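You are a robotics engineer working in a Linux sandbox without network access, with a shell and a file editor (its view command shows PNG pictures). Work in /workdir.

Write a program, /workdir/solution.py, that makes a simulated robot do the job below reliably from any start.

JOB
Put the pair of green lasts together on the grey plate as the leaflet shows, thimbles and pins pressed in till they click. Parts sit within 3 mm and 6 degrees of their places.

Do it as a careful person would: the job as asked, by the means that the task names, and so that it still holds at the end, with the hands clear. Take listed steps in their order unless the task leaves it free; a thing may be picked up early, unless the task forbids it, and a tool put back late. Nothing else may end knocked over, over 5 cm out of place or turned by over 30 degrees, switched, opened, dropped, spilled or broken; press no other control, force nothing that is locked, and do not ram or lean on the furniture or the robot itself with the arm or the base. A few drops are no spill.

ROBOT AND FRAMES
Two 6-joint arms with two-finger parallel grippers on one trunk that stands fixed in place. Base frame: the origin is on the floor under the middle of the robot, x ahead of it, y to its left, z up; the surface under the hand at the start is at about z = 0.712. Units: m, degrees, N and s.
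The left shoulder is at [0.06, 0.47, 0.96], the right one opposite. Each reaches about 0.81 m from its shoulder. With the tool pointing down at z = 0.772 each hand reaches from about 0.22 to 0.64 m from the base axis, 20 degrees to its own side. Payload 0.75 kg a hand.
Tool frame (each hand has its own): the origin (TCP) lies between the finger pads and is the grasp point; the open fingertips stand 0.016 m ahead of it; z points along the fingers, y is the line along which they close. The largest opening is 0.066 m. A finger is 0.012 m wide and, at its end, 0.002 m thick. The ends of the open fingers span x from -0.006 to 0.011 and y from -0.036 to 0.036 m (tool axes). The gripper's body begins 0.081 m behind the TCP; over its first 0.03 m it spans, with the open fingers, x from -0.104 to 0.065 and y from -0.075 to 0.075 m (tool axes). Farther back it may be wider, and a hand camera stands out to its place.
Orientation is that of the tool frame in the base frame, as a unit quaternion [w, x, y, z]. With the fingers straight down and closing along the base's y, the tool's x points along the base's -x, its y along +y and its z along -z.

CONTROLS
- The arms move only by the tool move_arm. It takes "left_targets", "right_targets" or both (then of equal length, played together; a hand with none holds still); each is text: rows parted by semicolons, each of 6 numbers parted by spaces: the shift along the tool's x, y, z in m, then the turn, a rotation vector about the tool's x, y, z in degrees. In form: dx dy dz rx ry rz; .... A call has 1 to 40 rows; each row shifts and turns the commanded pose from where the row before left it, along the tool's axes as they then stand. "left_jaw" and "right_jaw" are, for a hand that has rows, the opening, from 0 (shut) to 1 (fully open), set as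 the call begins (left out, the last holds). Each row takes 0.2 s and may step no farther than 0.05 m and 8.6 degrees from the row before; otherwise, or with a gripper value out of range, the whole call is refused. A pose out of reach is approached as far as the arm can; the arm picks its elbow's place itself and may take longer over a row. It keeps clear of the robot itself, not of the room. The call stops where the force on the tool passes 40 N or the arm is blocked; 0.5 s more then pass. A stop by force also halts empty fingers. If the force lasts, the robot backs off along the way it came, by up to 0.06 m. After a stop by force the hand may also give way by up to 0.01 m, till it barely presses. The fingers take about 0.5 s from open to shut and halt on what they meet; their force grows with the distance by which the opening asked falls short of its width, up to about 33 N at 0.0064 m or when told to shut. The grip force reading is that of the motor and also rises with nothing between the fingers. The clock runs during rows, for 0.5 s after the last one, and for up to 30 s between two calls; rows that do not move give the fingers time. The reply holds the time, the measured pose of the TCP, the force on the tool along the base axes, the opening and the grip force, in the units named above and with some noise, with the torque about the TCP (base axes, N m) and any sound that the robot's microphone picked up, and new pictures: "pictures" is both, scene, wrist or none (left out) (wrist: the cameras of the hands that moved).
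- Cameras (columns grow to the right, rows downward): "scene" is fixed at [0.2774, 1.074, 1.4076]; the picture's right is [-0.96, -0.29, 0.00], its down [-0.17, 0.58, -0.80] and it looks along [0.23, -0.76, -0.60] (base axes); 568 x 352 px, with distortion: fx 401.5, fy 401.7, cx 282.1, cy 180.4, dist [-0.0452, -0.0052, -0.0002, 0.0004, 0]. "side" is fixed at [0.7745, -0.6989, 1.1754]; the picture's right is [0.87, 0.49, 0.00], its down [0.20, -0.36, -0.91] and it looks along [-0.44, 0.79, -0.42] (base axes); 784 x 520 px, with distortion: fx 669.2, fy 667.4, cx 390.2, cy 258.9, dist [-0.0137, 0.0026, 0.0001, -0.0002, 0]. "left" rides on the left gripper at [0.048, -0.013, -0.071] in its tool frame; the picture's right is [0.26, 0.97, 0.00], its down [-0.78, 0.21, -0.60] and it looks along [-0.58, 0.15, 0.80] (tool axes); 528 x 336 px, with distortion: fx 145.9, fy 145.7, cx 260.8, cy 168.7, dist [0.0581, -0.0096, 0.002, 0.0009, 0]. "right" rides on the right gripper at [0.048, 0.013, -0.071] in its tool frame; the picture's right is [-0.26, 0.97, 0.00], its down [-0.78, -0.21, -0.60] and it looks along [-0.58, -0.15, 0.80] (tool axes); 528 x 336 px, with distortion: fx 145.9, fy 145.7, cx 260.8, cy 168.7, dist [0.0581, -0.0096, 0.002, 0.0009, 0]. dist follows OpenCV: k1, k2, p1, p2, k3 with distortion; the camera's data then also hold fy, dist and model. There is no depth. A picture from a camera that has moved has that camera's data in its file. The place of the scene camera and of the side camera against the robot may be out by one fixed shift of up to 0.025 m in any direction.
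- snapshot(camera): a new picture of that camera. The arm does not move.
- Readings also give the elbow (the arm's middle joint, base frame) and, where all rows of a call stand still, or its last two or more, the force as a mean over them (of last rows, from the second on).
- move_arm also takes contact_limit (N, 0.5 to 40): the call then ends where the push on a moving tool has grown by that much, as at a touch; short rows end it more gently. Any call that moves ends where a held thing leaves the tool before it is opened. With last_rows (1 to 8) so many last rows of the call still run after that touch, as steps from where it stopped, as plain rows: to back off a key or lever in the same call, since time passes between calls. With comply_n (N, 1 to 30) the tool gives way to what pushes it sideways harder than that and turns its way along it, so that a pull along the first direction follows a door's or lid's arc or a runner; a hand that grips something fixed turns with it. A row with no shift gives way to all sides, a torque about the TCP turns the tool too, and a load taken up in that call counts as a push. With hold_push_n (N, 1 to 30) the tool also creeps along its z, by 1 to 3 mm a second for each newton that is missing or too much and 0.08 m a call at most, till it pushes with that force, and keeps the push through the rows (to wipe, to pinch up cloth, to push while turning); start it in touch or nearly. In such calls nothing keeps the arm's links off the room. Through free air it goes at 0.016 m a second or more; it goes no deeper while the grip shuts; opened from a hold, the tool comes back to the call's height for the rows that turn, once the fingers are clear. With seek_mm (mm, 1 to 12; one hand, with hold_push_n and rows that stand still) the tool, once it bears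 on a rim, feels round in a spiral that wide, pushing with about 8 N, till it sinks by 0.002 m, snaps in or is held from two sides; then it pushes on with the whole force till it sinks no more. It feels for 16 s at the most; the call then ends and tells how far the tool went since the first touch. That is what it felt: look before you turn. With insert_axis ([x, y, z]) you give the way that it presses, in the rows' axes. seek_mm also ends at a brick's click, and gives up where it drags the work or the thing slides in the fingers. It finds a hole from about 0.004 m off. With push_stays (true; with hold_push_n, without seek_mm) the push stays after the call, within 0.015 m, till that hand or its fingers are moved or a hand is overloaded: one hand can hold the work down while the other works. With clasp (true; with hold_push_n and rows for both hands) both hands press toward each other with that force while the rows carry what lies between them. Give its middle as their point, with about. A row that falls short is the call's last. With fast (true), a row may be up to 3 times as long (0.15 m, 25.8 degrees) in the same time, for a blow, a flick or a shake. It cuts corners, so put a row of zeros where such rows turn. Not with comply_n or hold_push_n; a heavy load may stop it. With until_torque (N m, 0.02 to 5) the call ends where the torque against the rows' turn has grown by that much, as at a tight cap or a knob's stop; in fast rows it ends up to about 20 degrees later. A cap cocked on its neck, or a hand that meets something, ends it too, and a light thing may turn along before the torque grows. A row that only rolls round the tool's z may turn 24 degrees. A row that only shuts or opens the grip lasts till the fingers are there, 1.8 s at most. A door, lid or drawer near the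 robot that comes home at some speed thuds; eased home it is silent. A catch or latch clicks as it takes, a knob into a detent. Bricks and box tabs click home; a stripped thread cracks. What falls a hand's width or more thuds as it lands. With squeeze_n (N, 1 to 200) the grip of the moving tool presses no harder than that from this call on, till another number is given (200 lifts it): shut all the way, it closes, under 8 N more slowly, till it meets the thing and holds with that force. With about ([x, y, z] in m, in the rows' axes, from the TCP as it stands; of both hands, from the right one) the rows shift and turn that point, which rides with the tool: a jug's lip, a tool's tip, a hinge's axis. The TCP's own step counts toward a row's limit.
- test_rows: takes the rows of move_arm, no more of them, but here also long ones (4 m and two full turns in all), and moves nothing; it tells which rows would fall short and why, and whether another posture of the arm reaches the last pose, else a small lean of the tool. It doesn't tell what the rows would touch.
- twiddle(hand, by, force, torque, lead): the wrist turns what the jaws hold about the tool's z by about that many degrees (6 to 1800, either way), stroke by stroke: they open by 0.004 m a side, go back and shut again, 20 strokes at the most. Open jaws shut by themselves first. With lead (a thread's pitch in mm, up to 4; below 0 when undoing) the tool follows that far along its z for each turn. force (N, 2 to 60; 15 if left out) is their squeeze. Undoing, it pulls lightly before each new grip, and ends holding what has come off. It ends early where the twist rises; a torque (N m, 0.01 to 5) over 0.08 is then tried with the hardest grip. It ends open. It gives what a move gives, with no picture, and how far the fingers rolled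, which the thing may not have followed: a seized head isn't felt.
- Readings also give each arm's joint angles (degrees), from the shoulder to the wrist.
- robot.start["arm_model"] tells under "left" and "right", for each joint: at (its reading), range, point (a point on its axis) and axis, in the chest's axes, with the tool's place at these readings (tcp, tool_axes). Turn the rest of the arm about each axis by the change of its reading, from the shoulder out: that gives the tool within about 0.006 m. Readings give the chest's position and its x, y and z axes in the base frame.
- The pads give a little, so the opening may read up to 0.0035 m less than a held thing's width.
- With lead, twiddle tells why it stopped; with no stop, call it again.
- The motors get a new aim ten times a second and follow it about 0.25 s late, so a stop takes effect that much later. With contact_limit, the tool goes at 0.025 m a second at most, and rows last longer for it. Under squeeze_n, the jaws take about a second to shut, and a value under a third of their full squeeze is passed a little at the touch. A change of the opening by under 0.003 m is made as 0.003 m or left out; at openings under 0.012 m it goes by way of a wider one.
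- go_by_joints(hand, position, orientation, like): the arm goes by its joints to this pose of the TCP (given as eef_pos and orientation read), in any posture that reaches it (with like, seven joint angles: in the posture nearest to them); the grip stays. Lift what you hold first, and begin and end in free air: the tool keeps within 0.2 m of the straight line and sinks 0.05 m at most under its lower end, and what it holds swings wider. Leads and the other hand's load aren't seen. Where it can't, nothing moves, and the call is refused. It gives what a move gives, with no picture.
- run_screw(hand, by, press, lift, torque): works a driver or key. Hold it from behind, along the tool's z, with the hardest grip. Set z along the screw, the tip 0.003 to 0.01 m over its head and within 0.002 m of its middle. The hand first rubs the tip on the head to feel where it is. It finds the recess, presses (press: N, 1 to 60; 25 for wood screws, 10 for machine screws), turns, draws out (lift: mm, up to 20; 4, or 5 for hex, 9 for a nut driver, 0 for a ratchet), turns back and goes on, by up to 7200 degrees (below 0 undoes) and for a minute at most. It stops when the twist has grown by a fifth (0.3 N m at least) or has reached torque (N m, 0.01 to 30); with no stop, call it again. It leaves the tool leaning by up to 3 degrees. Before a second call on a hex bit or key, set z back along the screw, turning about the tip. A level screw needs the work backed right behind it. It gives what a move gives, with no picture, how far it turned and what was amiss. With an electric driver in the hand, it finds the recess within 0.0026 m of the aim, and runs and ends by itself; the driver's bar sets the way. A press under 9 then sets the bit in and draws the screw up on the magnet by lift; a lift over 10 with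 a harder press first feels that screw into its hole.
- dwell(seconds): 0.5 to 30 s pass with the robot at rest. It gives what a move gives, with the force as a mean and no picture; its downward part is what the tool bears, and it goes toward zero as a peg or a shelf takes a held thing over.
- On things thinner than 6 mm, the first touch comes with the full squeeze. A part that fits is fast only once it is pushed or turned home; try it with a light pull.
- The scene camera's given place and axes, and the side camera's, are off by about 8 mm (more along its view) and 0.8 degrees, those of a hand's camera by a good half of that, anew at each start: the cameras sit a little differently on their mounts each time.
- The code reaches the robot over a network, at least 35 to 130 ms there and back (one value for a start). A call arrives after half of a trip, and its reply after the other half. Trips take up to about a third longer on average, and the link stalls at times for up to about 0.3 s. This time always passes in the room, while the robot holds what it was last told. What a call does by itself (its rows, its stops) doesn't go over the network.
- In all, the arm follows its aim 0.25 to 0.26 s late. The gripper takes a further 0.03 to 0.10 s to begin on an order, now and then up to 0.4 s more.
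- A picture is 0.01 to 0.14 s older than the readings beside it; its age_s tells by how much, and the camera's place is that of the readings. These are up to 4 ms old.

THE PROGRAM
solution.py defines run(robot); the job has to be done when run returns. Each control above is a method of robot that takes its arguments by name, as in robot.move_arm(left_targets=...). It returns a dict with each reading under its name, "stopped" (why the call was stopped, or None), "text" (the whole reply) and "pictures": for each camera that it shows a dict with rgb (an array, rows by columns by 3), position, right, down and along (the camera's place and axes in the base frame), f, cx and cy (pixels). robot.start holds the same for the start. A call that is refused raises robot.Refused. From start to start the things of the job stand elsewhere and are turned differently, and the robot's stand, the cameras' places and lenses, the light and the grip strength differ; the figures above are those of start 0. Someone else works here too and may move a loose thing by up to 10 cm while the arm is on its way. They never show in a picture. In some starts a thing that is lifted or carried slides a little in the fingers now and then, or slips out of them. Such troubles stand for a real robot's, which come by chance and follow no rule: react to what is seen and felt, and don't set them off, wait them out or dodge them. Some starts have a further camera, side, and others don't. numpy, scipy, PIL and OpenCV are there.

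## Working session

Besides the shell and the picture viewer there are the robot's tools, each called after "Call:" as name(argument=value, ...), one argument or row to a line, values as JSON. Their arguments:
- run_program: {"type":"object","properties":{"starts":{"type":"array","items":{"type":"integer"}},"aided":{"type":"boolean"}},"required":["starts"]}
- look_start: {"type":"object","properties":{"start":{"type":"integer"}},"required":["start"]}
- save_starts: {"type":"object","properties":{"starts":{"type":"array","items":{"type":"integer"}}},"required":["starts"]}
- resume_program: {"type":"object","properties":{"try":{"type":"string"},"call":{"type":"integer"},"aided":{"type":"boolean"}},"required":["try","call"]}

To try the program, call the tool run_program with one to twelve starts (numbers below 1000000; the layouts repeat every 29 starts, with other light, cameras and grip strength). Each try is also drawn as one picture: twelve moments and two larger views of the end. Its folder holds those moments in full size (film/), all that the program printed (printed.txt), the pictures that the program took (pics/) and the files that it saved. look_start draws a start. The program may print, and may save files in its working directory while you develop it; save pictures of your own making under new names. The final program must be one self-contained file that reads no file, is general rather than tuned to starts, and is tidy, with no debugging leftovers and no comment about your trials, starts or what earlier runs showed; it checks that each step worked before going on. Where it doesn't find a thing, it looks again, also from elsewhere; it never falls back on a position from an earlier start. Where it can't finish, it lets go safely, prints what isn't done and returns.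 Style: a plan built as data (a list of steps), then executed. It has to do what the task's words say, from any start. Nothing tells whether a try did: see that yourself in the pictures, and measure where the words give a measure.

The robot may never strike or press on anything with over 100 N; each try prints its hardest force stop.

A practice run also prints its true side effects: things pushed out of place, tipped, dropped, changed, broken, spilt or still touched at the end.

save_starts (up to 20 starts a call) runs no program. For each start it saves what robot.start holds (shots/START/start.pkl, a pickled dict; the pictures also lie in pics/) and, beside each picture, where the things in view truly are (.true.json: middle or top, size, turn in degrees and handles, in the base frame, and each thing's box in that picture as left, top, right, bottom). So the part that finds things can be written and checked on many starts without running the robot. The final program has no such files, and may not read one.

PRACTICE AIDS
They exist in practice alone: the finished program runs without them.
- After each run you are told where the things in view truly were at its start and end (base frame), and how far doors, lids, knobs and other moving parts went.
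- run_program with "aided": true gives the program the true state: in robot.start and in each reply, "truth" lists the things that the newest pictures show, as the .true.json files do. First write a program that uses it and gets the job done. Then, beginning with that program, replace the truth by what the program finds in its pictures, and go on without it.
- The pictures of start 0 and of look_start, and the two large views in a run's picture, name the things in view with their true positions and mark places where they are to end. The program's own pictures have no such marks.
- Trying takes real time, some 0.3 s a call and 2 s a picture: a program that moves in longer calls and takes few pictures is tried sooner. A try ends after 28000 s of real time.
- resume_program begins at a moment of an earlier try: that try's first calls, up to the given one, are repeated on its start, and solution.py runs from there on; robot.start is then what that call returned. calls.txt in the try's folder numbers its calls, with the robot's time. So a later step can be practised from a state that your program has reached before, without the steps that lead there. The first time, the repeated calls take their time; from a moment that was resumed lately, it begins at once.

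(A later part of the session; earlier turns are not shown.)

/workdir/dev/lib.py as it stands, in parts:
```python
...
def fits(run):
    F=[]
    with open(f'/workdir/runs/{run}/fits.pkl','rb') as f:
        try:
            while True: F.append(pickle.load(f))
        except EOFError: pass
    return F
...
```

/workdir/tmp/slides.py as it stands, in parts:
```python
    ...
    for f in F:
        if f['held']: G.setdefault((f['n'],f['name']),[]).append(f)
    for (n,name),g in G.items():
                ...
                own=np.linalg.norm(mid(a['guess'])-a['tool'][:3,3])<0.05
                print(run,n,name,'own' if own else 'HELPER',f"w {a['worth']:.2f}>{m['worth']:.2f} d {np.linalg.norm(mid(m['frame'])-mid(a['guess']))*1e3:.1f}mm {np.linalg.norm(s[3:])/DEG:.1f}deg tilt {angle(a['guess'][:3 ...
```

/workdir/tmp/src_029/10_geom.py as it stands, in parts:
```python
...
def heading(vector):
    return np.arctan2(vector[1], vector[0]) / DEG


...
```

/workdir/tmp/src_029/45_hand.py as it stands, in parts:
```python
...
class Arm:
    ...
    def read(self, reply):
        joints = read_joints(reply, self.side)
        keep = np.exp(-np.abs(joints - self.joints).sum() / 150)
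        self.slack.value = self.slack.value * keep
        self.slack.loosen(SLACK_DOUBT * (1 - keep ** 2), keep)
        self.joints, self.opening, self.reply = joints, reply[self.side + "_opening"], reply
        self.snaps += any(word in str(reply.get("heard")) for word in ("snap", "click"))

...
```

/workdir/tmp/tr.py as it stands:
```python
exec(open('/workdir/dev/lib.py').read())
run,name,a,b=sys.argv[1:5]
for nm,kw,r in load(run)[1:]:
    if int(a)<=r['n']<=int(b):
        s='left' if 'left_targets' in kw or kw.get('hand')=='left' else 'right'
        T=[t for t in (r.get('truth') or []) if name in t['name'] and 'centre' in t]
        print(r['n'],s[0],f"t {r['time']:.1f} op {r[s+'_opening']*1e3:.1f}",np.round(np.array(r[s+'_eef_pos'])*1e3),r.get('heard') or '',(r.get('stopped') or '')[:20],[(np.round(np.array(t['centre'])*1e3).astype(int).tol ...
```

```bash
cd /workdir; python3 tmp/tr.py 029_start89 "right instep" 552 561 | cut -c1-170; sed -n 86,94p runs/029_start89/notes.txt | cut -c1-200; grep -h "lifted" runs/029_*/notes.txt | awk '$5>38 && $5<48' | cut -c1-150
```

```text
552 r t 1103.5 op 57.3 [366. -86. 729.]   [([395, -85, 727], 14.0, 0)]
553 r t 1104.3 op 57.3 [366. -86. 729.]   [([395, -85, 727], 14.0, 0)]
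554 r t 1105.0 op 57.3 [366. -86. 729.]   [([395, -85, 727], 14.0, 0)]
555 r t 1106.4 op 49.7 [366. -86. 729.]   [([395, -85, 727], 14.0, 0)]
556 r t 1107.8 op 44.4 [366. -86. 729.]   [([395, -85, 728], 14.0, 0)]
557 r t 1108.5 op 44.4 [366. -86. 729.]   [([395, -85, 728], 14.0, 0)]
558 r t 1110.1 op 44.4 [366. -87. 750.]   [([395, -86, 747], 14.0, 0)]
559 r t 1110.8 op 44.4 [366. -87. 750.]   [([395, -86, 748], 14.0, 0)]
560 r t 1113.7 op 0.0 [368. -76. 815.] thud stopped in row 8 (ri [([220, -23, 55], -88.0, 132)]
561 r t 1115.0 op 20.0 [369. -76. 815.]   [([223, -21, 56], -97.0, 123)]
 527 down           l op 43.7 F [-1 -1  3] d 0.9 -0.4 0.2 | -0.5 -0.5 0.1  T [462 163 772] y0 t1 est [459.8 156.  772.5] y-1 t1
 535 measured [1 1 1] l op 65.8 F [-8  5 -1] d -2.3 -0.8 -1.5 | 0.1 5.2 -2.6  T [462 163 771] y0 t0 est [460.8 156.9 774.7] y1 t5
saved 12 535
     inspect right block mark 0.79 at [381. -93. 712.]
 541 == right block cost 3.4 relay r op 66.0 F [-5 -7  0]  T [395 -85 727] y14 t0 est [388.9 -92.7 727.7] y12 t0
 554 at grasp       r op 57.3 F [-3 -2 16] d -0.4 -0.7 1.6 | -0.1 0.3 0.1  T [395 -85 727] y14 t0 est [388.5 -92.6 727.8] y12 t0
 559 lifted         r op 44.4 F [ 6  6 -5] d -0.4 -0.1 -1.6 | -0.1 -0.5 -0.1  T [395 -86 748] y14 t0 est [388.4 -93.1 748.2] y12 t0
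 560 ** heard thud stopped stopped in row 8 (right hand): the held thing left the tool; the commanded pose is now the measured one
!!!! the right arm was stopped: stopped in row 8 (right hand): the held thing left the tool; the commanded pose is now the measured one
 480 lifted         l op 44.0 F [ 3 -1 -5] d 0.7 0.4 -1.5 | -1.5 0.6 -1.6  T [352 348 748] y11 t1 est [344.  348.7 747.5] y11 t1
 531 lifted         r op 44.3 F [ 4  5 -5] d -0.3 -0.2 -0.3 | -0.2 0.1 0.7  T [ 406 -114  747] y12 t1 est [ 402.2 -115.7  746.5] y12 t1
 581 lifted         l op 44.5 F [ 4 -7 -4] d -0.6 -0.3 -1.5 | -0.1 -0.5 -0.3  T [356 -16 746] y-89 t0 est [350.8 -15.5 746.7] y-89 t1
 614 lifted         l op 43.9 F [ 4  0 -5] d -1.2 -1.0 -1.2 | 0.5 -0.7 3.9  T [348 336 747] y-1 t1 est [344.4 338.6 746.8] y-1 t1
 657 lifted         l op 43.2 F [ 2 -2 -3] d -2.1 1.2 -0.4 | -1.6 0.0 -4.2  T [465 112 790] y-3 t2 est [462.6 114.2 791.3] y-3 t2
 704 lifted         r op 44.2 F [ 5  2 -5] d 1.2 -0.4 -2.0 | 0.8 0.2 -0.7  T [ 385 -328  749] y-89 t1 est [ 387.1 -325.7  749.1] y-89 t1
 755 lifted         l op 43.9 F [  6 -10  -4] d 2.9 0.1 -1.3 | 0.8 0.4 0.7  T [357 -91 746] y-91 t1 est [357.1 -88.  746.7] y-91 t0
 451 lifted         l op 43.4 F [ 2 -4 -6] d -0.6 1.7 -0.4 | -2.0 -0.2 -2.4  T [423 162 747] y5 t0 est [416.8 162.4 747.2] y7 t1
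 512 lifted         r op 47.3 F [ 8 10 -6] d -0.2 0.4 -6.6 | -0.3 -0.1 -0.4  T [462 -39 791] y-5 t3 est [455.5 -40.9 791.6] y-4 t1
 669 lifted         r op 41.4 F [ 1  1 -3] d 1.5 0.3 -1.3 | 1.1 -3.1 4.1  T [480 -18 794] y-5 t0 est [468.6 -19.7 796.6] y-10 t3
 728 lifted         r op 43.7 F [ 4  2 -4] d -1.3 -0.4 -0.7 | 0.7 1.1 1.4  T [ 429 -308  748] y20 t0 est [ 419.9 -312.3  748.1] y19 t2
 672 lifted         l op 43.5 F [ 3 -2 -5] d -1.2 1.3 -1.0 | -1.3 -0.8 -1.4  T [270 292 749] y7 t0 est [269.9 290.1 748.3] y5 t0
 718 lifted         l op 43.2 F [ 2  1 -4] d 2.0 -1.5 2.9 | -10.5 6.6 4.0  T [314 110 794] y-2 t3 est [312.  108.5 795.1] y-1 t2
1061 lifted         r op 43.5 F [ 3  5 -5] d -0.9 0.3 -1.7 | -1.0 -0.3 1.8  T [ 224 -137  755] y6 t1 est [ 222.2 -140.9  754.5] y5 t1
1111 lifted         r op 44.4 F [ 2  3 -4] d -0.2 0.5 -1.3 | -0.0 0.1 -1.2  T [318 -88 756] y-29 t1 est [316.3 -91.1 756.3] y-29 t1
 562 lifted         l op 44.2 F [ 4 -6 -4] d 0.5 0.3 -0.8 | -0.8 -0.1 -0.4  T [363 155 747] y0 t0 est [366.9 155.7 746.9] y-1 t1
 599 lifted         l op 43.4 F [ 5 -5 -5] d -0.2 0.0 0.0 | 0.0 -0.3 0.3  T [314  70 748] y30 t0 est [319.1  69.8 748. ] y30 t0
 638 lifted         r op 44.5 F [ 6 12 -5] d 0.8 -0.6 0.1 | 0.5 0.7 0.4  T [315  68 747] y30 t1 est [321.4  67.  746.5] y30 t1
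 689 lifted         r op 43.4 F [ 6  4 -5] d -1.4 -1.1 -0.6 | -0.8 0.2 4.1  T [ 407 -312  747] y7 t1 est [ 412.  -314.4  746.8] y7 t1
 728 lifted         r op 44.2 F [ 6  3 -5] d -0.4 -0.2 -0.0 | 0.6 -0.3 0.9  T [ 412 -244  747] y-60 t0 est [ 418.1 -244.2  746.1] y-60 t0
 476 lifted         l op 44.0 F [ 5 -3 -4] d -1.8 0.2 -0.9 | -1.0 -0.3 -1.1  T [373 253 747] y83 t1 est [369.7 251.9 747.4] y83 t0
 523 lifted         r op 43.6 F [ 7  3 -5] d 1.1 -0.4 -0.4 | 0.1 0.4 -1.0  T [ 436 -205  747] y173 t0 est [ 436.1 -205.5  746.8] y173 t0
 581 lifted         l op 44.1 F [ 4 -3 -4] d 0.4 0.4 -2.0 | -0.6 0.1 -1.3  T [446 239 748] y4 t0 est [439.  239.1 747.6] y4 t0
 634 lifted         r op 44.4 F [ 5  4 -5] d 0.2 -0.2 -0.3 | 0.3 0.2 0.4  T [ 457 -198  747] y1 t0 est [ 451.5 -200.   746.8] y2 t0
 568 lifted         l op 44.1 F [ 2 -2 -4] d 0.1 0.6 -1.6 | -1.7 0.3 -1.6  T [305 251 747] y3 t0 est [296.4 252.7 746.8] y3 t1
 616 lifted         r op 44.4 F [ 4  4 -5] d 0.1 -0.1 -0.9 | 0.8 -0.0 0.2  T [ 325 -211  748] y0 t1 est [ 318.4 -210.8  748.2] y1 t1
 507 lifted         l op 43.7 F [ 4 -2 -6] d 0.2 0.6 -0.9 | -0.5 0.1 -1.6  T [350 369 748] y12 t0 est [350.9 364.6 747.7] y11 t1
 559 lifted         r op 44.4 F [ 6  6 -5] d -0.4 -0.1 -1.6 | -0.1 -0.5 -0.1  T [395 -86 748] y14 t0 est [388.4 -93.1 748.2] y12 t0
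 497 lifted         l op 43.8 F [ 4 -4 -6] d 0.4 -0.3 -0.9 | -0.8 -0.1 0.9  T [289 325 749] y-109 t0 est [286.8 325.4 748.8] y-109 t1
 548 lifted         r op 43.9 F [ 8  5 -4] d 0.7 -0.0 -0.7 | -0.2 -0.1 0.5  T [ 420 -175  747] y13 t0 est [ 416.  -177.7  747.5] y14 t0
 594 lifted         l op 44.4 F [  6 -14  -5] d 1.0 0.3 -1.1 | -0.1 0.0 -0.0  T [309 -67 748] y-90 t0 est [305.2 -68.6 748.7] y-90 t0
```

```bash
cd /workdir; cat tmp/blk.py | cut -c1-220; for d in runs/029_* runs/020_*; do awk -v d=$(basename $d) '/==/{cur=$0} /== .* block.*seat/{p=1} /== .*(pin|thimble|relay)/{p=0} p&&/down|measured/{print d, $0}' $d/notes.txt; done | cut -c1-175 | sed 's/start//; s/ op [0-9.]* F \[[^]]*\]//' 
```

```text
exec(open('/workdir/dev/lib.py').read())
import re
for run in sorted(sum((glob.glob(f'/workdir/runs/{p}*/log.pkl') for p in sys.argv[1:]),[])):
    run=run.split('/')[-2]; txt=open(f'/workdir/runs/{run}/notes.txt').read()
    ms=re.findall(r'== (left|right) block cost[^\n]*\n(?:[^\n]*heard[^\n]*\n)* *(\d+) at grasp +(\w)',txt)
    if not ms: continue
    L=load(run); R={r['n']:(kw,r) for _,kw,r in L[1:]}; F=fits(run)
    for side,n,a in ms:
        n=int(n); a='left' if a=='l' else 'right'
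        f=[f for f in F if f['name']==side+' block' and f['n']<=n][-1]
        tool=f['tool']@inverse(read_tool(R[f['n']][1],a))@read_tool(R[n][1],a)
        T=inverse(f['frame'])@tool
        c=carry(T,np.array([[-0.77,0,16.45],[8.92,0,16.45]])*MM)/MM; c=c[c[:,2].argsort()]
        ops=[]
        for k in range(n+2,n+60):
            if k not in R: break
            kw,r=R[k]
            if kw.get(a+'_jaw',0)>0: break
            ops.append(r[a+'_opening']/MM)
        print(run[-2:],side[0],a[0],n,'corners',c[:,[0,2]].round(1).ravel(),'lean x %.0f y %.0f yaw %.0f'%(np.arcsin(T[0,2])/DEG,np.arcsin(T[1,2])/DEG,(heading(T[:3,1])+180)%180-90),'g %.0f'%R[n+2][1][a+'_grip_force'],np
029_102  499 down           l d 0.4 -0.4 0.4 | -0.1 -0.1 -0.1  T [412 163 772] y0 t0 est [405.9 164.4 772.1] y1 t1
029_102  507 measured [1 1 1] l d -2.9 -0.7 -1.9 | -0.7 6.6 -2.3  T [412 163 771] y0 t0 est [407.  164.8 775. ] y3 t6
029_102  620 down           l d -1.2 -0.0 -1.0 | -0.6 0.0 -0.6  T [412  78 772] y2 t0 est [406.8  78.5 773. ] y2 t1
029_102  629 measured [1 1 1] l d -0.7 0.0 -1.0 | -0.2 0.1 -0.5  T [412  79 771] y2 t0 est [406.6  79.7 773.1] y3 t0
029_104  631 down           l d -0.4 -0.3 0.0 | -0.3 -0.4 0.2  T [462 113 772] y-1 t1 est [461.1 115.3 772.3] y0 t1
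029_104  639 measured [1 1 1] l d -0.4 -0.2 -0.9 | 1.5 -1.7 6.6  T [464 113 771] y-5 t0 est [462.  114.7 773. ] y-7 t2
029_104  669 down           l d 0.6 -0.0 -0.1 | -0.2 -0.4 -0.2  T [464 112 772] y-1 t0 est [462.1 114.9 772.7] y-1 t1
029_104  677 measured [1 1 1] l d -0.1 -0.5 -2.0 | -0.1 0.8 -2.1  T [464 112 771] y-1 t0 est [462.2 115.4 774.7] y1 t1
029_104  779 down           l d -0.9 -0.3 -0.6 | -0.1 0.0 -0.1  T [462  27 772] y1 t2 est [461.6  28.  772.7] y0 t1
029_104  787 measured [1 1 1] l d -1.1 0.0 -0.4 | -1.4 1.2 -1.8  T [462  27 771] y1 t0 est [461.8  29.1 772.8] y3 t2
029_105  482 down           l d -1.0 0.5 -0.1 | -0.8 -0.1 -1.7  T [463 -42 772] y-5 t0 est [454.1 -40.6 772.3] y1 t1
029_105  490 measured [1 1 1] l d -2.0 2.2 0.2 | -0.8 -0.2 4.5  T [463 -41 771] y-5 t0 est [455.3 -42.9 771.9] y-5 t0
029_105  528 down           r d -2.1 0.0 -8.4 | -0.0 0.3 0.5  T [466 -41 776] y-5 t4 est [456.8 -42.9 780.1] y-4 t1
029_105  548 down           r d -0.6 -0.9 -14.7 | -0.2 0.2 -0.1  T [462 -39 784] y-4 t4 est [455.3 -42.  786.3] y-3 t1
029_105  560 down           r d -2.2 -0.4 -10.9 | 0.4 -0.2 0.4  T [463 -40 785] y-5 t8 est [457.  -42.3 782.5] y-4 t0
029_105  585 down           r d -0.3 -1.6 -10.8 | 0.3 -0.1 -0.1  T [461 -39 783] y-5 t3 est [453.9 -41.1 782.4] y-3 t0
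029_105  595 down           r d -1.2 -0.8 -10.0 | -0.3 0.4 -0.2  T [462 -38 784] y-5 t4 est [456.  -40.9 781.8] y-3 t1
029_105  618 down           r d -1.5 -1.1 -13.2 | -0.3 0.3 0.2  T [464 -41 785] y-6 t6 est [456.1 -43.  785. ] y-4 t1
029_105  640 ** heard None stopped stopped in row 1 (right hand): the force on the tool passed its limit at 44 N (the readings are from after the stop); the commanded pos
029_105 !!!! recovering: the right arm was stopped: stopped in row 1 (right hand): the force on the tool passed its limit at 44 N (the readings are from after the stop); 
029_105  696 down           r d 1.2 -2.0 -2.0 | -0.2 0.1 -0.1  T [463 -40 771] y-5 t0 est [454.1 -41.4 772.3] y-4 t2
029_105  704 measured [1 1 1] r d 0.9 -0.9 -0.8 | 0.4 -0.3 -2.4  T [463 -41 771] y-5 t0 est [454.7 -41.9 771.9] y-1 t2
029_105  740 down           r d 0.3 -0.2 0.5 | -0.1 -0.0 0.0  T [ 462 -125  772] y-2 t1 est [ 453.5 -127.9  772.4] y-2 t1
029_105  748 measured [1 1 1] r d 0.7 -0.4 -0.3 | 0.2 -0.5 -0.9  T [ 462 -125  771] y-2 t0 est [ 453.2 -127.7  773. ] y-1 t1
029_106  695 down           l d -2.9 1.1 -3.4 | 0.3 0.4 0.1  T [312 113 779] y3 t6 est [313.8 110.7 776.3] y1 t2
029_106  703 measured [1 1 1] l d -2.4 2.3 -9.4 | 6.3 6.7 -1.0  T [312 115 779] y3 t11 est [311.3 113.1 782.7] y4 t9
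029_106  735 down           l d -0.2 2.1 -4.4 | 0.5 0.3 -0.1  T [314 110 778] y0 t3 est [312.5 107.9 778. ] y-0 t1
029_106  764 down           l d 0.2 0.7 -1.5 | 0.3 0.0 0.0  T [314 111 774] y-1 t2 est [312.4 108.6 774.9] y-0 t1
029_106  775 measured [1 1 1 1] l d 0.1 -0.2 -0.2 | 0.4 -0.5 -1.2  T [314 112 772] y1 t1 est [312.5 109.  773.5] y-0 t2
029_106 1130 down           r d 0.1 0.9 0.7 | 0.2 0.1 -0.0  T [312  24 772] y-1 t1 est [310.1  21.3 772.2] y-1 t0
029_106 1137 measured [1 1 1] r d -0.6 0.5 -0.4 | 0.1 1.5 0.5  T [312  24 771] y-1 t0 est [310.5  21.4 773.4] y-2 t1
029_109  660 down           r d -0.6 0.7 0.6 | 0.0 0.3 -0.2  T [412 -39 772] y-1 t1 est [417.8 -40.3 771.9] y-0 t1
029_109  668 measured [1 1 1] r d -0.4 -0.2 -1.2 | -0.8 0.6 -1.6  T [412 -39 771] y-1 t0 est [417.1 -39.1 773.6] y1 t2
029_109  754 down           r d -0.8 -0.2 0.3 | -0.3 0.1 0.1  T [ 412 -124  773] y0 t1 est [ 417.5 -124.9  772.2] y-0 t1
029_109  762 measured [1 1 1] r d -0.5 -0.1 -0.4 | 0.7 1.7 0.5  T [ 412 -124  771] y0 t0 est [ 417.  -125.1  773.1] y-1 t2
029_115  491 down           l d 0.8 -0.8 0.7 | -0.2 -0.3 -0.1  T [512  62 772] y0 t1 est [509.5  62.8 771.8] y1 t1
029_115  499 measured [1 1 1] l d -0.6 -0.7 -0.3 | 0.1 1.7 -1.6  T [512  63 771] y0 t0 est [509.6  63.2 773.1] y1 t2
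029_115  548 down           r d -0.2 -0.4 -0.9 | -0.2 0.2 0.2  T [513 -23 772] y0 t0 est [511.4 -23.5 772.6] y0 t1
029_115  556 measured [1 1 1] r d -1.3 -0.2 -1.6 | -0.8 -0.6 0.0  T [513 -23 771] y0 t0 est [511.3 -23.7 773.3] y1 t1
029_87  601 down           l d -0.3 0.2 -1.2 | 0.2 0.2 0.1  T [465  62 772] y0 t0 est [458.4  62.1 773.5] y0 t0
029_87  609 measured [1 1 1] l d -2.1 -0.2 -2.2 | -1.1 3.5 -1.5  T [465  62 771] y0 t0 est [459.3  62.8 775. ] y1 t3
029_87  653 down           r d 0.4 1.5 1.0 | 0.6 -0.3 -0.1  T [463 -24 772] y-1 t1 est [457.5 -25.3 771.7] y-0 t1
029_87  661 measured [1 1 1] r d 0.7 -0.5 1.3 | -1.7 -0.6 -0.2  T [463 -24 771] y0 t0 est [457.  -24.1 771.1] y0 t1
029_88  585 down           l d 0.2 -0.0 1.0 | 0.1 -0.1 0.0  T [363  63 772] y1 t0 est [356.1  64.5 771.5] y1 t1
029_88  593 measured [1 1 1] l d 0.3 -0.4 -0.2 | -0.3 1.2 -1.2  T [363  63 771] y1 t0 est [355.9  64.9 772.8] y2 t1
029_88  630 down           r d 0.3 1.3 0.6 | 0.2 -0.3 0.1  T [362 -25 772] y-1 t1 est [355.3 -24.7 771.9] y-0 t1
029_88  638 measured [1 1 1] r d -0.6 0.8 0.1 | -0.5 2.1 2.0  T [362 -25 771] y-1 t0 est [355.5 -25.  772.5] y-2 t2
029_89  527 down           l d 0.9 -0.4 0.2 | -0.5 -0.5 0.1  T [462 163 772] y0 t1 est [459.8 156.  772.5] y-1 t1
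029_89  535 measured [1 1 1] l d -2.3 -0.8 -1.5 | 0.1 5.2 -2.6  T [462 163 771] y0 t0 est [460.8 156.9 774.7] y1 t5
029_99  513 down           l d 0.8 -0.7 0.4 | -0.3 -0.2 0.2  T [413 112 772] y0 t0 est [408.7 111.  771.8] y0 t0
029_99  521 measured [1 1 1] l d 0.4 -0.5 -0.6 | 0.1 0.7 -0.9  T [413 112 771] y0 t0 est [409.  110.8 772.8] y1 t0
029_99  612 down           l d -0.3 -0.6 0.1 | -0.3 -0.7 -0.2  T [412  28 772] y2 t1 est [407.7  26.1 771.8] y1 t1
029_99  620 measured [1 1 1] l d -0.2 0.1 -0.7 | -0.7 0.7 -0.2  T [412  28 771] y2 t0 est [407.6  26.3 772.7] y2 t1
020_74  464 down           l d 0.0 -0.1 -0.1 | -0.6 -0.1 0.0  T [412  13 772] y0 t1 est [408.5  13.9 772.2] y0 t2
020_74  473 measured [1 1 1] l d -0.9 -0.4 -0.7 | 0.9 0.4 -0.2  T [412  13 771] y0 t0 est [408.8  14.  772.8] y0 t1
020_74  521 down           r d -0.4 0.4 1.0 | 0.7 -0.7 0.2  T [412 -74 772] y-1 t1 est [408.9 -73.9 771.2] y-1 t1
020_74  529 measured [1 1 1] r d -0.4 0.5 0.0 | 0.0 0.6 1.6  T [412 -74 771] y-1 t0 est [408.6 -74.3 772.1] y-2 t1
020_75  620 down           l d 0.2 -0.4 0.8 | -0.0 0.0 0.0  T [462 113 772] y-1 t1 est [460.9 115.3 771.7] y-0 t1
020_75  628 measured [1 1 1] l d 0.4 -0.6 -0.5 | 0.8 0.5 -0.8  T [462 113 771] y-1 t0 est [460.6 115.5 773. ] y0 t0
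020_75  714 down           l d -1.4 0.5 -0.5 | 0.0 0.2 -0.4  T [463  26 771] y1 t0 est [464.   27.6 772.6] y1 t1
020_75  722 measured [1 1 1] l d -1.5 -0.1 -1.6 | 0.1 1.0 -1.8  T [463  26 771] y1 t0 est [463.7  28.5 774.2] y2 t1
020_76  696 down           l d -1.8 -0.3 -0.3 | -0.4 0.8 -0.2  T [462 -35 772] y1 t0 est [455.9 -38.1 772.6] y1 t1
020_76  704 measured [1 1 1] l d -3.6 -1.0 -3.0 | -1.7 6.8 -3.5  T [462 -35 771] y1 t0 est [455.9 -36.8 775.8] y5 t7
020_76  721 ** heard None stopped stopped in row 4 (right hand): the held thing left the tool; the commanded pose is now the measured one
020_76 !!!! the right arm was stopped: stopped in row 4 (right hand): the held thing left the tool; the commanded pose is now the measured one
020_77  664 down           l d -0.6 0.1 0.0 | 0.1 0.1 0.5  T [314 113 773] y2 t1 est [313.4 110.7 772.3] y0 t1
020_77  672 measured [1 1 1] l d -0.4 -0.2 -0.1 | -0.3 0.6 -0.0  T [314 113 771] y1 t0 est [313.2 110.5 772.5] y1 t1
020_79  600 down           l d 0.3 -0.7 0.3 | -0.1 -0.1 -0.1  T [412  62 773] y0 t0 est [410.5  57.8 773. ] y-0 t0
020_79  608 measured [1 1 1] l d -0.2 -0.1 -0.7 | -0.5 2.9 -1.0  T [412  62 771] y0 t0 est [410.  58. 774.] y1 t2
020_79  653 down           r d -1.2 -0.7 -1.3 | -0.3 0.2 0.1  T [413 -23 772] y0 t1 est [410.3 -28.2 773.3] y-1 t1
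020_79  661 measured [1 1 1] r d -1.7 -0.1 -1.1 | -1.1 -0.9 -0.7  T [413 -23 771] y0 t0 est [410.8 -28.2 773. ] y1 t0
020_80  455 down           l d 0.1 -1.7 0.2 | -0.4 -0.0 0.0  T [412 -36 772] y1 t1 est [416.1 -35.9 772.4] y0 t1
020_80  463 measured [1 1 1] l d 0.2 0.0 -0.3 | 0.3 0.6 0.3  T [412 -35 771] y2 t0 est [415.7 -35.8 772.8] y1 t0
020_80  506 down           r d -0.7 1.0 0.1 | 0.5 -1.1 -0.2  T [ 412 -126  772] y-3 t1 est [ 417.4 -126.8  771.8] y-1 t1
020_80  514 measured [1 1 1] r d 0.2 0.1 -0.5 | 0.2 0.1 -0.0  T [ 412 -126  771] y-3 t0 est [ 416.3 -126.   772.4] y-2 t0
020_81  570 down           l d -0.2 -0.2 -0.2 | 0.0 -0.1 -0.0  T [413 113 772] y0 t1 est [415.1 107.7 772.3] y-1 t1
020_81  579 measured [1 1 1] l d -0.5 -0.4 -1.3 | 0.7 0.8 -0.4  T [413 112 771] y0 t0 est [414.6 107.9 773.4] y-1 t1
020_81  611 down           r d -0.2 0.9 1.2 | 0.5 -0.3 -0.0  T [412  26 772] y0 t1 est [411.7  20.6 771.8] y-1 t1
020_81  619 measured [1 1 1] r d -0.4 0.4 0.0 | -0.3 0.6 0.6  T [412  26 771] y0 t0 est [412.   21.1 772.7] y-1 t1
020_82  581 down           l d -0.4 -0.1 -0.9 | -0.0 0.1 -0.0  T [362 114 772] y0 t1 est [367.3 114.5 772.7] y1 t0
020_82  590 measured [1 1 1] l d -0.7 -0.3 -0.9 | 0.3 0.8 0.1  T [362 114 771] y0 t0 est [366.9 114.5 772.8] y0 t1
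020_82  632 down           r d -0.7 -0.5 -0.6 | -0.2 0.2 -0.0  T [362  28 772] y1 t0 est [367.   27.6 772.6] y2 t1
020_82  640 measured [1 1 1] r d -0.8 -0.2 -0.3 | -0.9 -0.6 -0.9  T [362  28 771] y1 t0 est [367.   28.  772.2] y2 t1
020_86  497 down           l d 0.1 0.1 -2.1 | -0.2 0.0 0.1  T [514  62 773] y1 t1 est [510.6  61.5 774.4] y1 t1
020_86  505 measured [1 1 1] l d -1.6 -0.2 -1.2 | 0.5 1.0 0.8  T [514  62 771] y-1 t0 est [511.1  61.6 773.4] y-0 t1
020_86  542 ** heard None stopped stopped in row 4 (right hand): the held thing left the tool; the commanded pose is now the measured one
020_86 !!!! recovering: the right arm was stopped: stopped in row 4 (right hand): the held thing left the tool; the commanded pose is now the measured one
020_86  565 ** heard None stopped stopped in row 4 (right hand): the held thing left the tool; the commanded pose is now the measured one
020_86 !!!! the right arm was stopped: stopped in row 4 (right hand): the held thing left the tool; the commanded pose is now the measured one
```

```bash
cd /workdir; python3 tmp/tr.py 029_start105 "left last body" 250 500 | awk '{k=$(NF-1)$(NF-2)$(NF-3); if(k!=p) print; p=k}' | tail -12 | cut -c1-150; grep -A12 "== left body" runs/029_start105/notes.txt | cut -c1-170 | grep -E "down|measured"; sed -n '/== left block/,/== left block/p' runs/029_start105/notes.txt | head -14 | cut -c1-170; python3 - <<'E'
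exec(open('/workdir/dev/lib.py').read())
F=fits('029_start105')
for f in F:
    if f['name']=='left body' and 300<f['n']<500 and f['sound']: print(f['n'],f['side'][0],round(heading(f['guess'][:3,0]),1),round(heading(f['frame'][:3,0]),1),round(f['worth'],2),round(f['surprise']),end=' | ')
E
```

```text
250 l t 541.6 op 66.1 [448. -26. 874.]   [([453, -38, 756], 0.0, 0)]
458 l t 928.1 op 43.4 [431. -42. 787.]   [([453, -38, 756], -1.0, 0)]
459 l t 929.0 op 43.4 [431. -42. 787.]   [([453, -39, 756], -1.0, 0)]
460 l t 929.8 op 43.4 [430. -43. 788.]   [([453, -40, 756], -2.0, 0)]
462 l t 931.6 op 43.4 [429. -44. 788.]   [([452, -40, 757], -2.0, 2)]
465 l t 935.4 op 43.4 [430. -45. 789.]   [([453, -41, 756], -3.0, 0)]
483 l t 951.5 op 53.3 [431. -45. 773.]   [([453, -41, 755], -3.0, 0)]
 245 down           l op 52.0 F [-2  4  1] d 0.5 -0.0 0.1 | 0.2 -0.2 -0.1  T [453 -38 756] y0 t1 est [447.1 -40.4 755.7] y-0 t0
 253 measured [1 1 1] l op 66.1 F [ 6 -8 -1] d 0.2 -0.3 0.7 | -0.1 0.1 0.1  T [453 -38 756] y0 t0 est [447.3 -40.4 755.2] y-1 t0
 433 == left block cost 3.4 seat l op 66.1 F [0 0 3]  T [423 161 727] y5 t0 est [416.5 158.5 727.2] y5 t1
 446 at grasp       l op 57.4 F [-5  1 12] d -0.0 0.4 0.6 | -0.3 0.1 0.2  T [423 161 727] y5 t0 est [416.8 158.7 727.2] y4 t1
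 451 lifted         l op 43.4 F [ 2 -4 -6] d -0.6 1.7 -0.4 | -2.0 -0.2 -2.4  T [423 162 747] y5 t0 est [416.8 162.4 747.2] y7 t1
 457 hover [1]      l op 43.4 F [ 0 -1  2] d -2.8 -0.1 -1.4 | -0.3 -0.6 0.4  T [463 -39 786] y-3 t1 est [456.6 -39.4 786. ] y-1 t1
 464 hover [1]      l op 43.4 F [-2  8  1] d 1.2 -1.1 -0.6 | 0.2 -0.6 -4.8  T [461 -40 785] y-2 t1 est [451.8 -38.7 785.2] y5 t1
 482 down           l op 43.2 F [-6 10  6] d -1.0 0.5 -0.1 | -0.8 -0.1 -1.7  T [463 -42 772] y-5 t0 est [454.1 -40.6 772.3] y1 t1
 490 measured [1 1 1] l op 66.1 F [ 4 -7 -3] d -2.0 2.2 0.2 | -0.8 -0.2 4.5  T [463 -41 771] y-5 t0 est [455.3 -42.9 771.9] y-5 t0
 490 == left block cost 0.8 seat r op 7.4 F [3 1 1]  T [463 -41 771] y-5 t0 est [455.3 -42.9 771.9] y-5 t0
 647 == left block cost 3.0 seat r op 66.1 F [ -8 -10  -1]  T [478 -23 775] y-8 t5 est [471.4 -24.5 775.8] y-9 t5
 664 at grasp       r op 57.4 F [-6 -8 11] d 0.7 -0.6 0.8 | 0.6 -0.5 -0.2  T [479 -22 775] y-8 t5 est [471.2 -25.  774.5] y-6 t6
 669 lifted         r op 41.4 F [ 1  1 -3] d 1.5 0.3 -1.3 | 1.1 -3.1 4.1  T [480 -18 794] y-5 t0 est [468.6 -19.7 796.6] y-10 t3
 676 hover [1]      r op 41.4 F [-6 -7  1] d -2.6 1.6 2.3 | 0.6 -0.5 -0.2  T [470 -42 779] y2 t0 est [458.4 -45.3 780.4] y-4 t2
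 683 hover [1]      r op 41.2 F [-3 -3  0] d -2.6 -1.8 1.6 | 1.5 0.7 -6.0  T [466 -40 780] y1 t0 est [457.3 -41.6 780.9] y2 t1
 689 hover [1]      r op 41.2 F [-5 -4  1] d -0.6 0.2 -1.0 | -0.2 -1.1 0.2  T [465 -42 783] y-5 t2 est [456.3 -43.6 783.8] y-4 t3
321 r -0.2 -0.1 0.53 0 | 324 r 0.0 0.0 0.55 1 | 327 r -0.1 -0.2 0.6 0 | 334 r -0.2 0.1 0.56 3 | 337 r 0.0 -0.1 0.52 1 | 340 r -0.1 -0.1 0.64 2 | 343 r -0.1 0.0 0.62 1 | 401 r -0.0 0.0 0.54 0 | 409 r 0.0 -0.1 0.64 0 | 412 r -0.1 -0.0 0.48 0 | 415 r -0.1 -0.8 0.62 3 | 418 r -0.5 -0.9 0.56 2 | 431 l -0.8 -0.7 0.57 0 | 433 l -0.7 -0.7 0.48 0 | 435 l -0.7 -0.8 0.55 3 | 449 l -0.7 -0.9 0.43 5 | 451 l -0.8 -0.6 0.44 1 | 453 l -0.7 0.0 0.58 10 | 455 l -0.2 -0.1 0.51 9 | 457 l -0.2 -0.2 0.5 3 | 464 l -0.2 -0.3 0.54 7 | 485 l -0.3 -0.2 0.65 1 | 495 r -0.2 -2.5 0.68 27 | 497 r -1.9 -2.7 0.73 7 | 
```

```bash
cd /workdir; sed -e "s/if f\['held'\]: G/if not f['held']: G/" -e "s/'own' if own else 'HELPER'/''/" -e "s/true {t\['centre'\]\[2\]\*1e3:.0f}\"/true {t['centre'][2]*1e3:.0f} yaw {heading(a['guess'][:3,0]):.0f}>{heading(m['frame'][:3,0]):.0f} true {t['yaw']}\"/" tmp/slides.py > tmp/slides2.py; python3 tmp/slides2.py 029_ 020_ | cut -c1-150 | sed 's/_start/_/' | sort -k4,4 -s | head -70
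```

```text
020_76 702 left block  w 0.61>0.72 d 4.9mm 7.4deg tilt 1>7 true 0  z 772>776 true 771 yaw 1>6 true 1.0
029_102 502 left block  w 0.61>0.69 d 2.8mm 6.6deg tilt 1>6 true 0  z 772>775 true 771 yaw 1>3 true 0.0
029_104 634 left block  w 0.59>0.68 d 1.3mm 8.2deg tilt 1>3 true 0  z 772>773 true 771 yaw 0>-7 true -5.0
029_87 604 left block  w 0.61>0.72 d 2.3mm 4.0deg tilt 0>4 true 0  z 773>775 true 771 yaw 0>1 true 0.0
029_87 656 right block  w 0.53>0.63 d 2.7mm 4.2deg tilt 1>3 true 0  z 772>770 true 771 yaw -0>1 true 0.0
029_89 530 left block  w 0.57>0.68 d 1.8mm 6.1deg tilt 1>5 true 0  z 772>774 true 771 yaw -1>2 true 0.0
029_91 328 left thimble  w 0.59>0.69 d 3.7mm 0.9deg tilt 85>85 true 86  z 719>720 true 719 yaw -91>-93 true 169.0
```

```bash
cd /workdir; sed -n '/saved 12/,/saved 13/p' runs/029_start106/notes.txt | cut -c1-170 | head -44
```

```text
saved 12 775
     inspect right block mark 0.75 at [ 202. -167.  713.]
 782 == right block cost 5.4 relay r op 65.7 F [0 1 2]  T [ 212 -161  727] y17 t0 est [ 209.1 -166.5  728.4] y16 t0
 795 at grasp       r op 56.4 F [ 0 -3 16] d -0.2 -0.3 1.1 | -0.4 -0.4 -0.3  T [ 212 -161  727] y17 t0 est [ 209.3 -165.9  728.5] y17 t0
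 798 ** heard None stopped stopped in row 7 (right hand): the held thing left the tool; the commanded pose is now the measured one
     inspect right block mark 0.40 at [ 230. -156.  713.]
     inspect right block mark 0.75 at [ 206. -157.  712.]
 816 == right block cost 4.7 relay r op 66.0 F [0 0 4]  T [ 216 -152  727] y16 t0 est [ 213.1 -156.7  727.4] y16 t0
 839 at grasp       r op 57.3 F [ 0 -3  5] d -1.0 -1.2 0.1 | -0.0 0.1 0.7  T [ 216 -152  727] y16 t0 est [ 213.5 -156.5  727.5] y16 t0
 842 ** heard None stopped stopped in row 5 (right hand): the held thing left the tool; the commanded pose is now the measured one
     inspect right block mark 0.40 at [ 234. -149.  712.]
     inspect right block mark 0.75 at [ 205. -151.  712.]
 860 == right block cost 4.3 relay r op 66.0 F [1 0 3]  T [ 216 -146  727] y17 t0 est [ 212.8 -150.1  727.4] y16 t0
 879 at grasp       r op 56.4 F [ 0  2 10] d -0.9 -1.5 0.4 | -0.3 0.1 0.4  T [ 216 -146  727] y17 t0 est [ 213.4 -149.9  727.4] y16 t0
 882 ** heard None stopped stopped in row 5 (right hand): the held thing left the tool; the commanded pose is now the measured one
     inspect right block mark 0.40 at [ 234. -145.  712.]
     inspect right block mark 0.76 at [ 207. -148.  712.]
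 900 == right block cost 3.8 relay r op 65.7 F [1 0 4]  T [ 218 -143  727] y16 t0 est [ 214.2 -147.6  727.4] y15 t0
 921 at grasp       r op 56.1 F [ 4  4 10] d -1.5 -1.4 0.1 | -0.3 0.1 0.1  T [ 218 -143  727] y16 t0 est [ 214.4 -147.3  727.5] y15 t0
 924 ** heard None stopped stopped in row 4 (right hand): the held thing left the tool; the commanded pose is now the measured one
     inspect right block mark 0.61 at [ 207. -145.  712.]
     inspect right block mark 0.76 at [ 207. -146.  712.]
 936 == right block cost 3.8 relay r op 66.0 F [0 1 2]  T [ 217 -142  727] y15 t0 est [ 214.4 -145.8  727.4] y14 t0
 958 at grasp       r op 56.4 F [3 1 9] d -2.1 -0.8 0.1 | -0.1 0.3 0.4  T [ 217 -142  727] y15 t0 est [ 214.4 -145.7  727.5] y15 t0
 961 ** heard None stopped stopped in row 5 (right hand): the held thing left the tool; the commanded pose is now the measured one
     inspect right block mark 0.68 at [ 210. -148.  712.]
 968 == right block cost 3.8 relay r op 66.0 F [1 2 3]  T [ 219 -143  727] y14 t0 est [ 216.9 -147.9  727.4] y13 t0
 988 at grasp       r op 57.0 F [-1 -2  3] d -1.1 -2.3 0.3 | -0.3 0.4 0.2  T [ 219 -143  727] y14 t0 est [ 216.  -147.6  727.5] y13 t0
 991 ** heard None stopped stopped in row 4 (right hand): the held thing left the tool; the commanded pose is now the measured one
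     inspect right block mark 0.40 at [ 247. -140.  712.]
     inspect right block mark 0.74 at [ 207. -143.  712.]
1009 == right block cost 3.9 relay r op 66.0 F [1 1 3]  T [ 218 -139  727] y14 t0 est [ 214.5 -142.9  727.4] y13 t0
1029 at grasp       r op 57.6 F [-3 -6 13] d -0.1 -0.8 0.1 | -0.0 0.0 0.3  T [ 218 -139  727] y14 t0 est [ 214.6 -142.8  727.5] y14 t0
1032 ** heard None stopped stopped in row 5 (right hand): the held thing left the tool; the commanded pose is now the measured one
     inspect right block mark 0.72 at [ 212. -145.  712.]
1039 == right block cost 5.4 relay r op 66.0 F [0 1 2]  T [ 223 -142  727] y7 t0 est [ 219.7 -146.   727.4] y6 t0
1056 at grasp       r op 56.4 F [ 6  1 12] d -1.5 -0.9 1.2 | -0.5 0.1 -0.1  T [ 223 -142  727] y7 t0 est [ 220.5 -145.6  727.5] y6 t0
1061 lifted         r op 43.5 F [ 3  5 -5] d -0.9 0.3 -1.7 | -1.0 -0.3 1.8  T [ 224 -137  755] y6 t1 est [ 222.2 -140.9  754.5] y5 t1
1069 hover [1]      r op 43.5 F [-4 -4  3] d 0.4 -0.9 -4.1 | 0.1 0.2 -0.4  T [315 -89 735] y-29 t0 est [313.9 -92.7 735.5] y-30 t0
1082 down           r op 43.5 F [ 2  0 10] d -2.4 -1.4 -0.8 | -0.2 -0.2 0.8  T [317 -89 728] y-30 t0 est [316.7 -92.5 728.1] y-31 t0
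     inspect right block mark 0.76 at [310. -87. 713.]
1089 == right block cost 0.5 seat r op 65.4 F [1 1 2]  T [317 -89 727] y-30 t0 est [315.5 -92.  728. ] y-31 t0
1106 at grasp       r op 55.5 F [4 6 6] d -0.9 -1.1 0.7 | -0.2 0.2 0.1  T [317 -89 727] y-30 t0 est [315.5 -91.7 728. ] y-31 t0
1111 lifted         r op 44.4 F [ 2  3 -4] d -0.2 0.5 -1.3 | -0.0 0.1 -1.2  T [318 -88 756] y-29 t1 est [316.3 -91.1 756.3] y-29 t1
```

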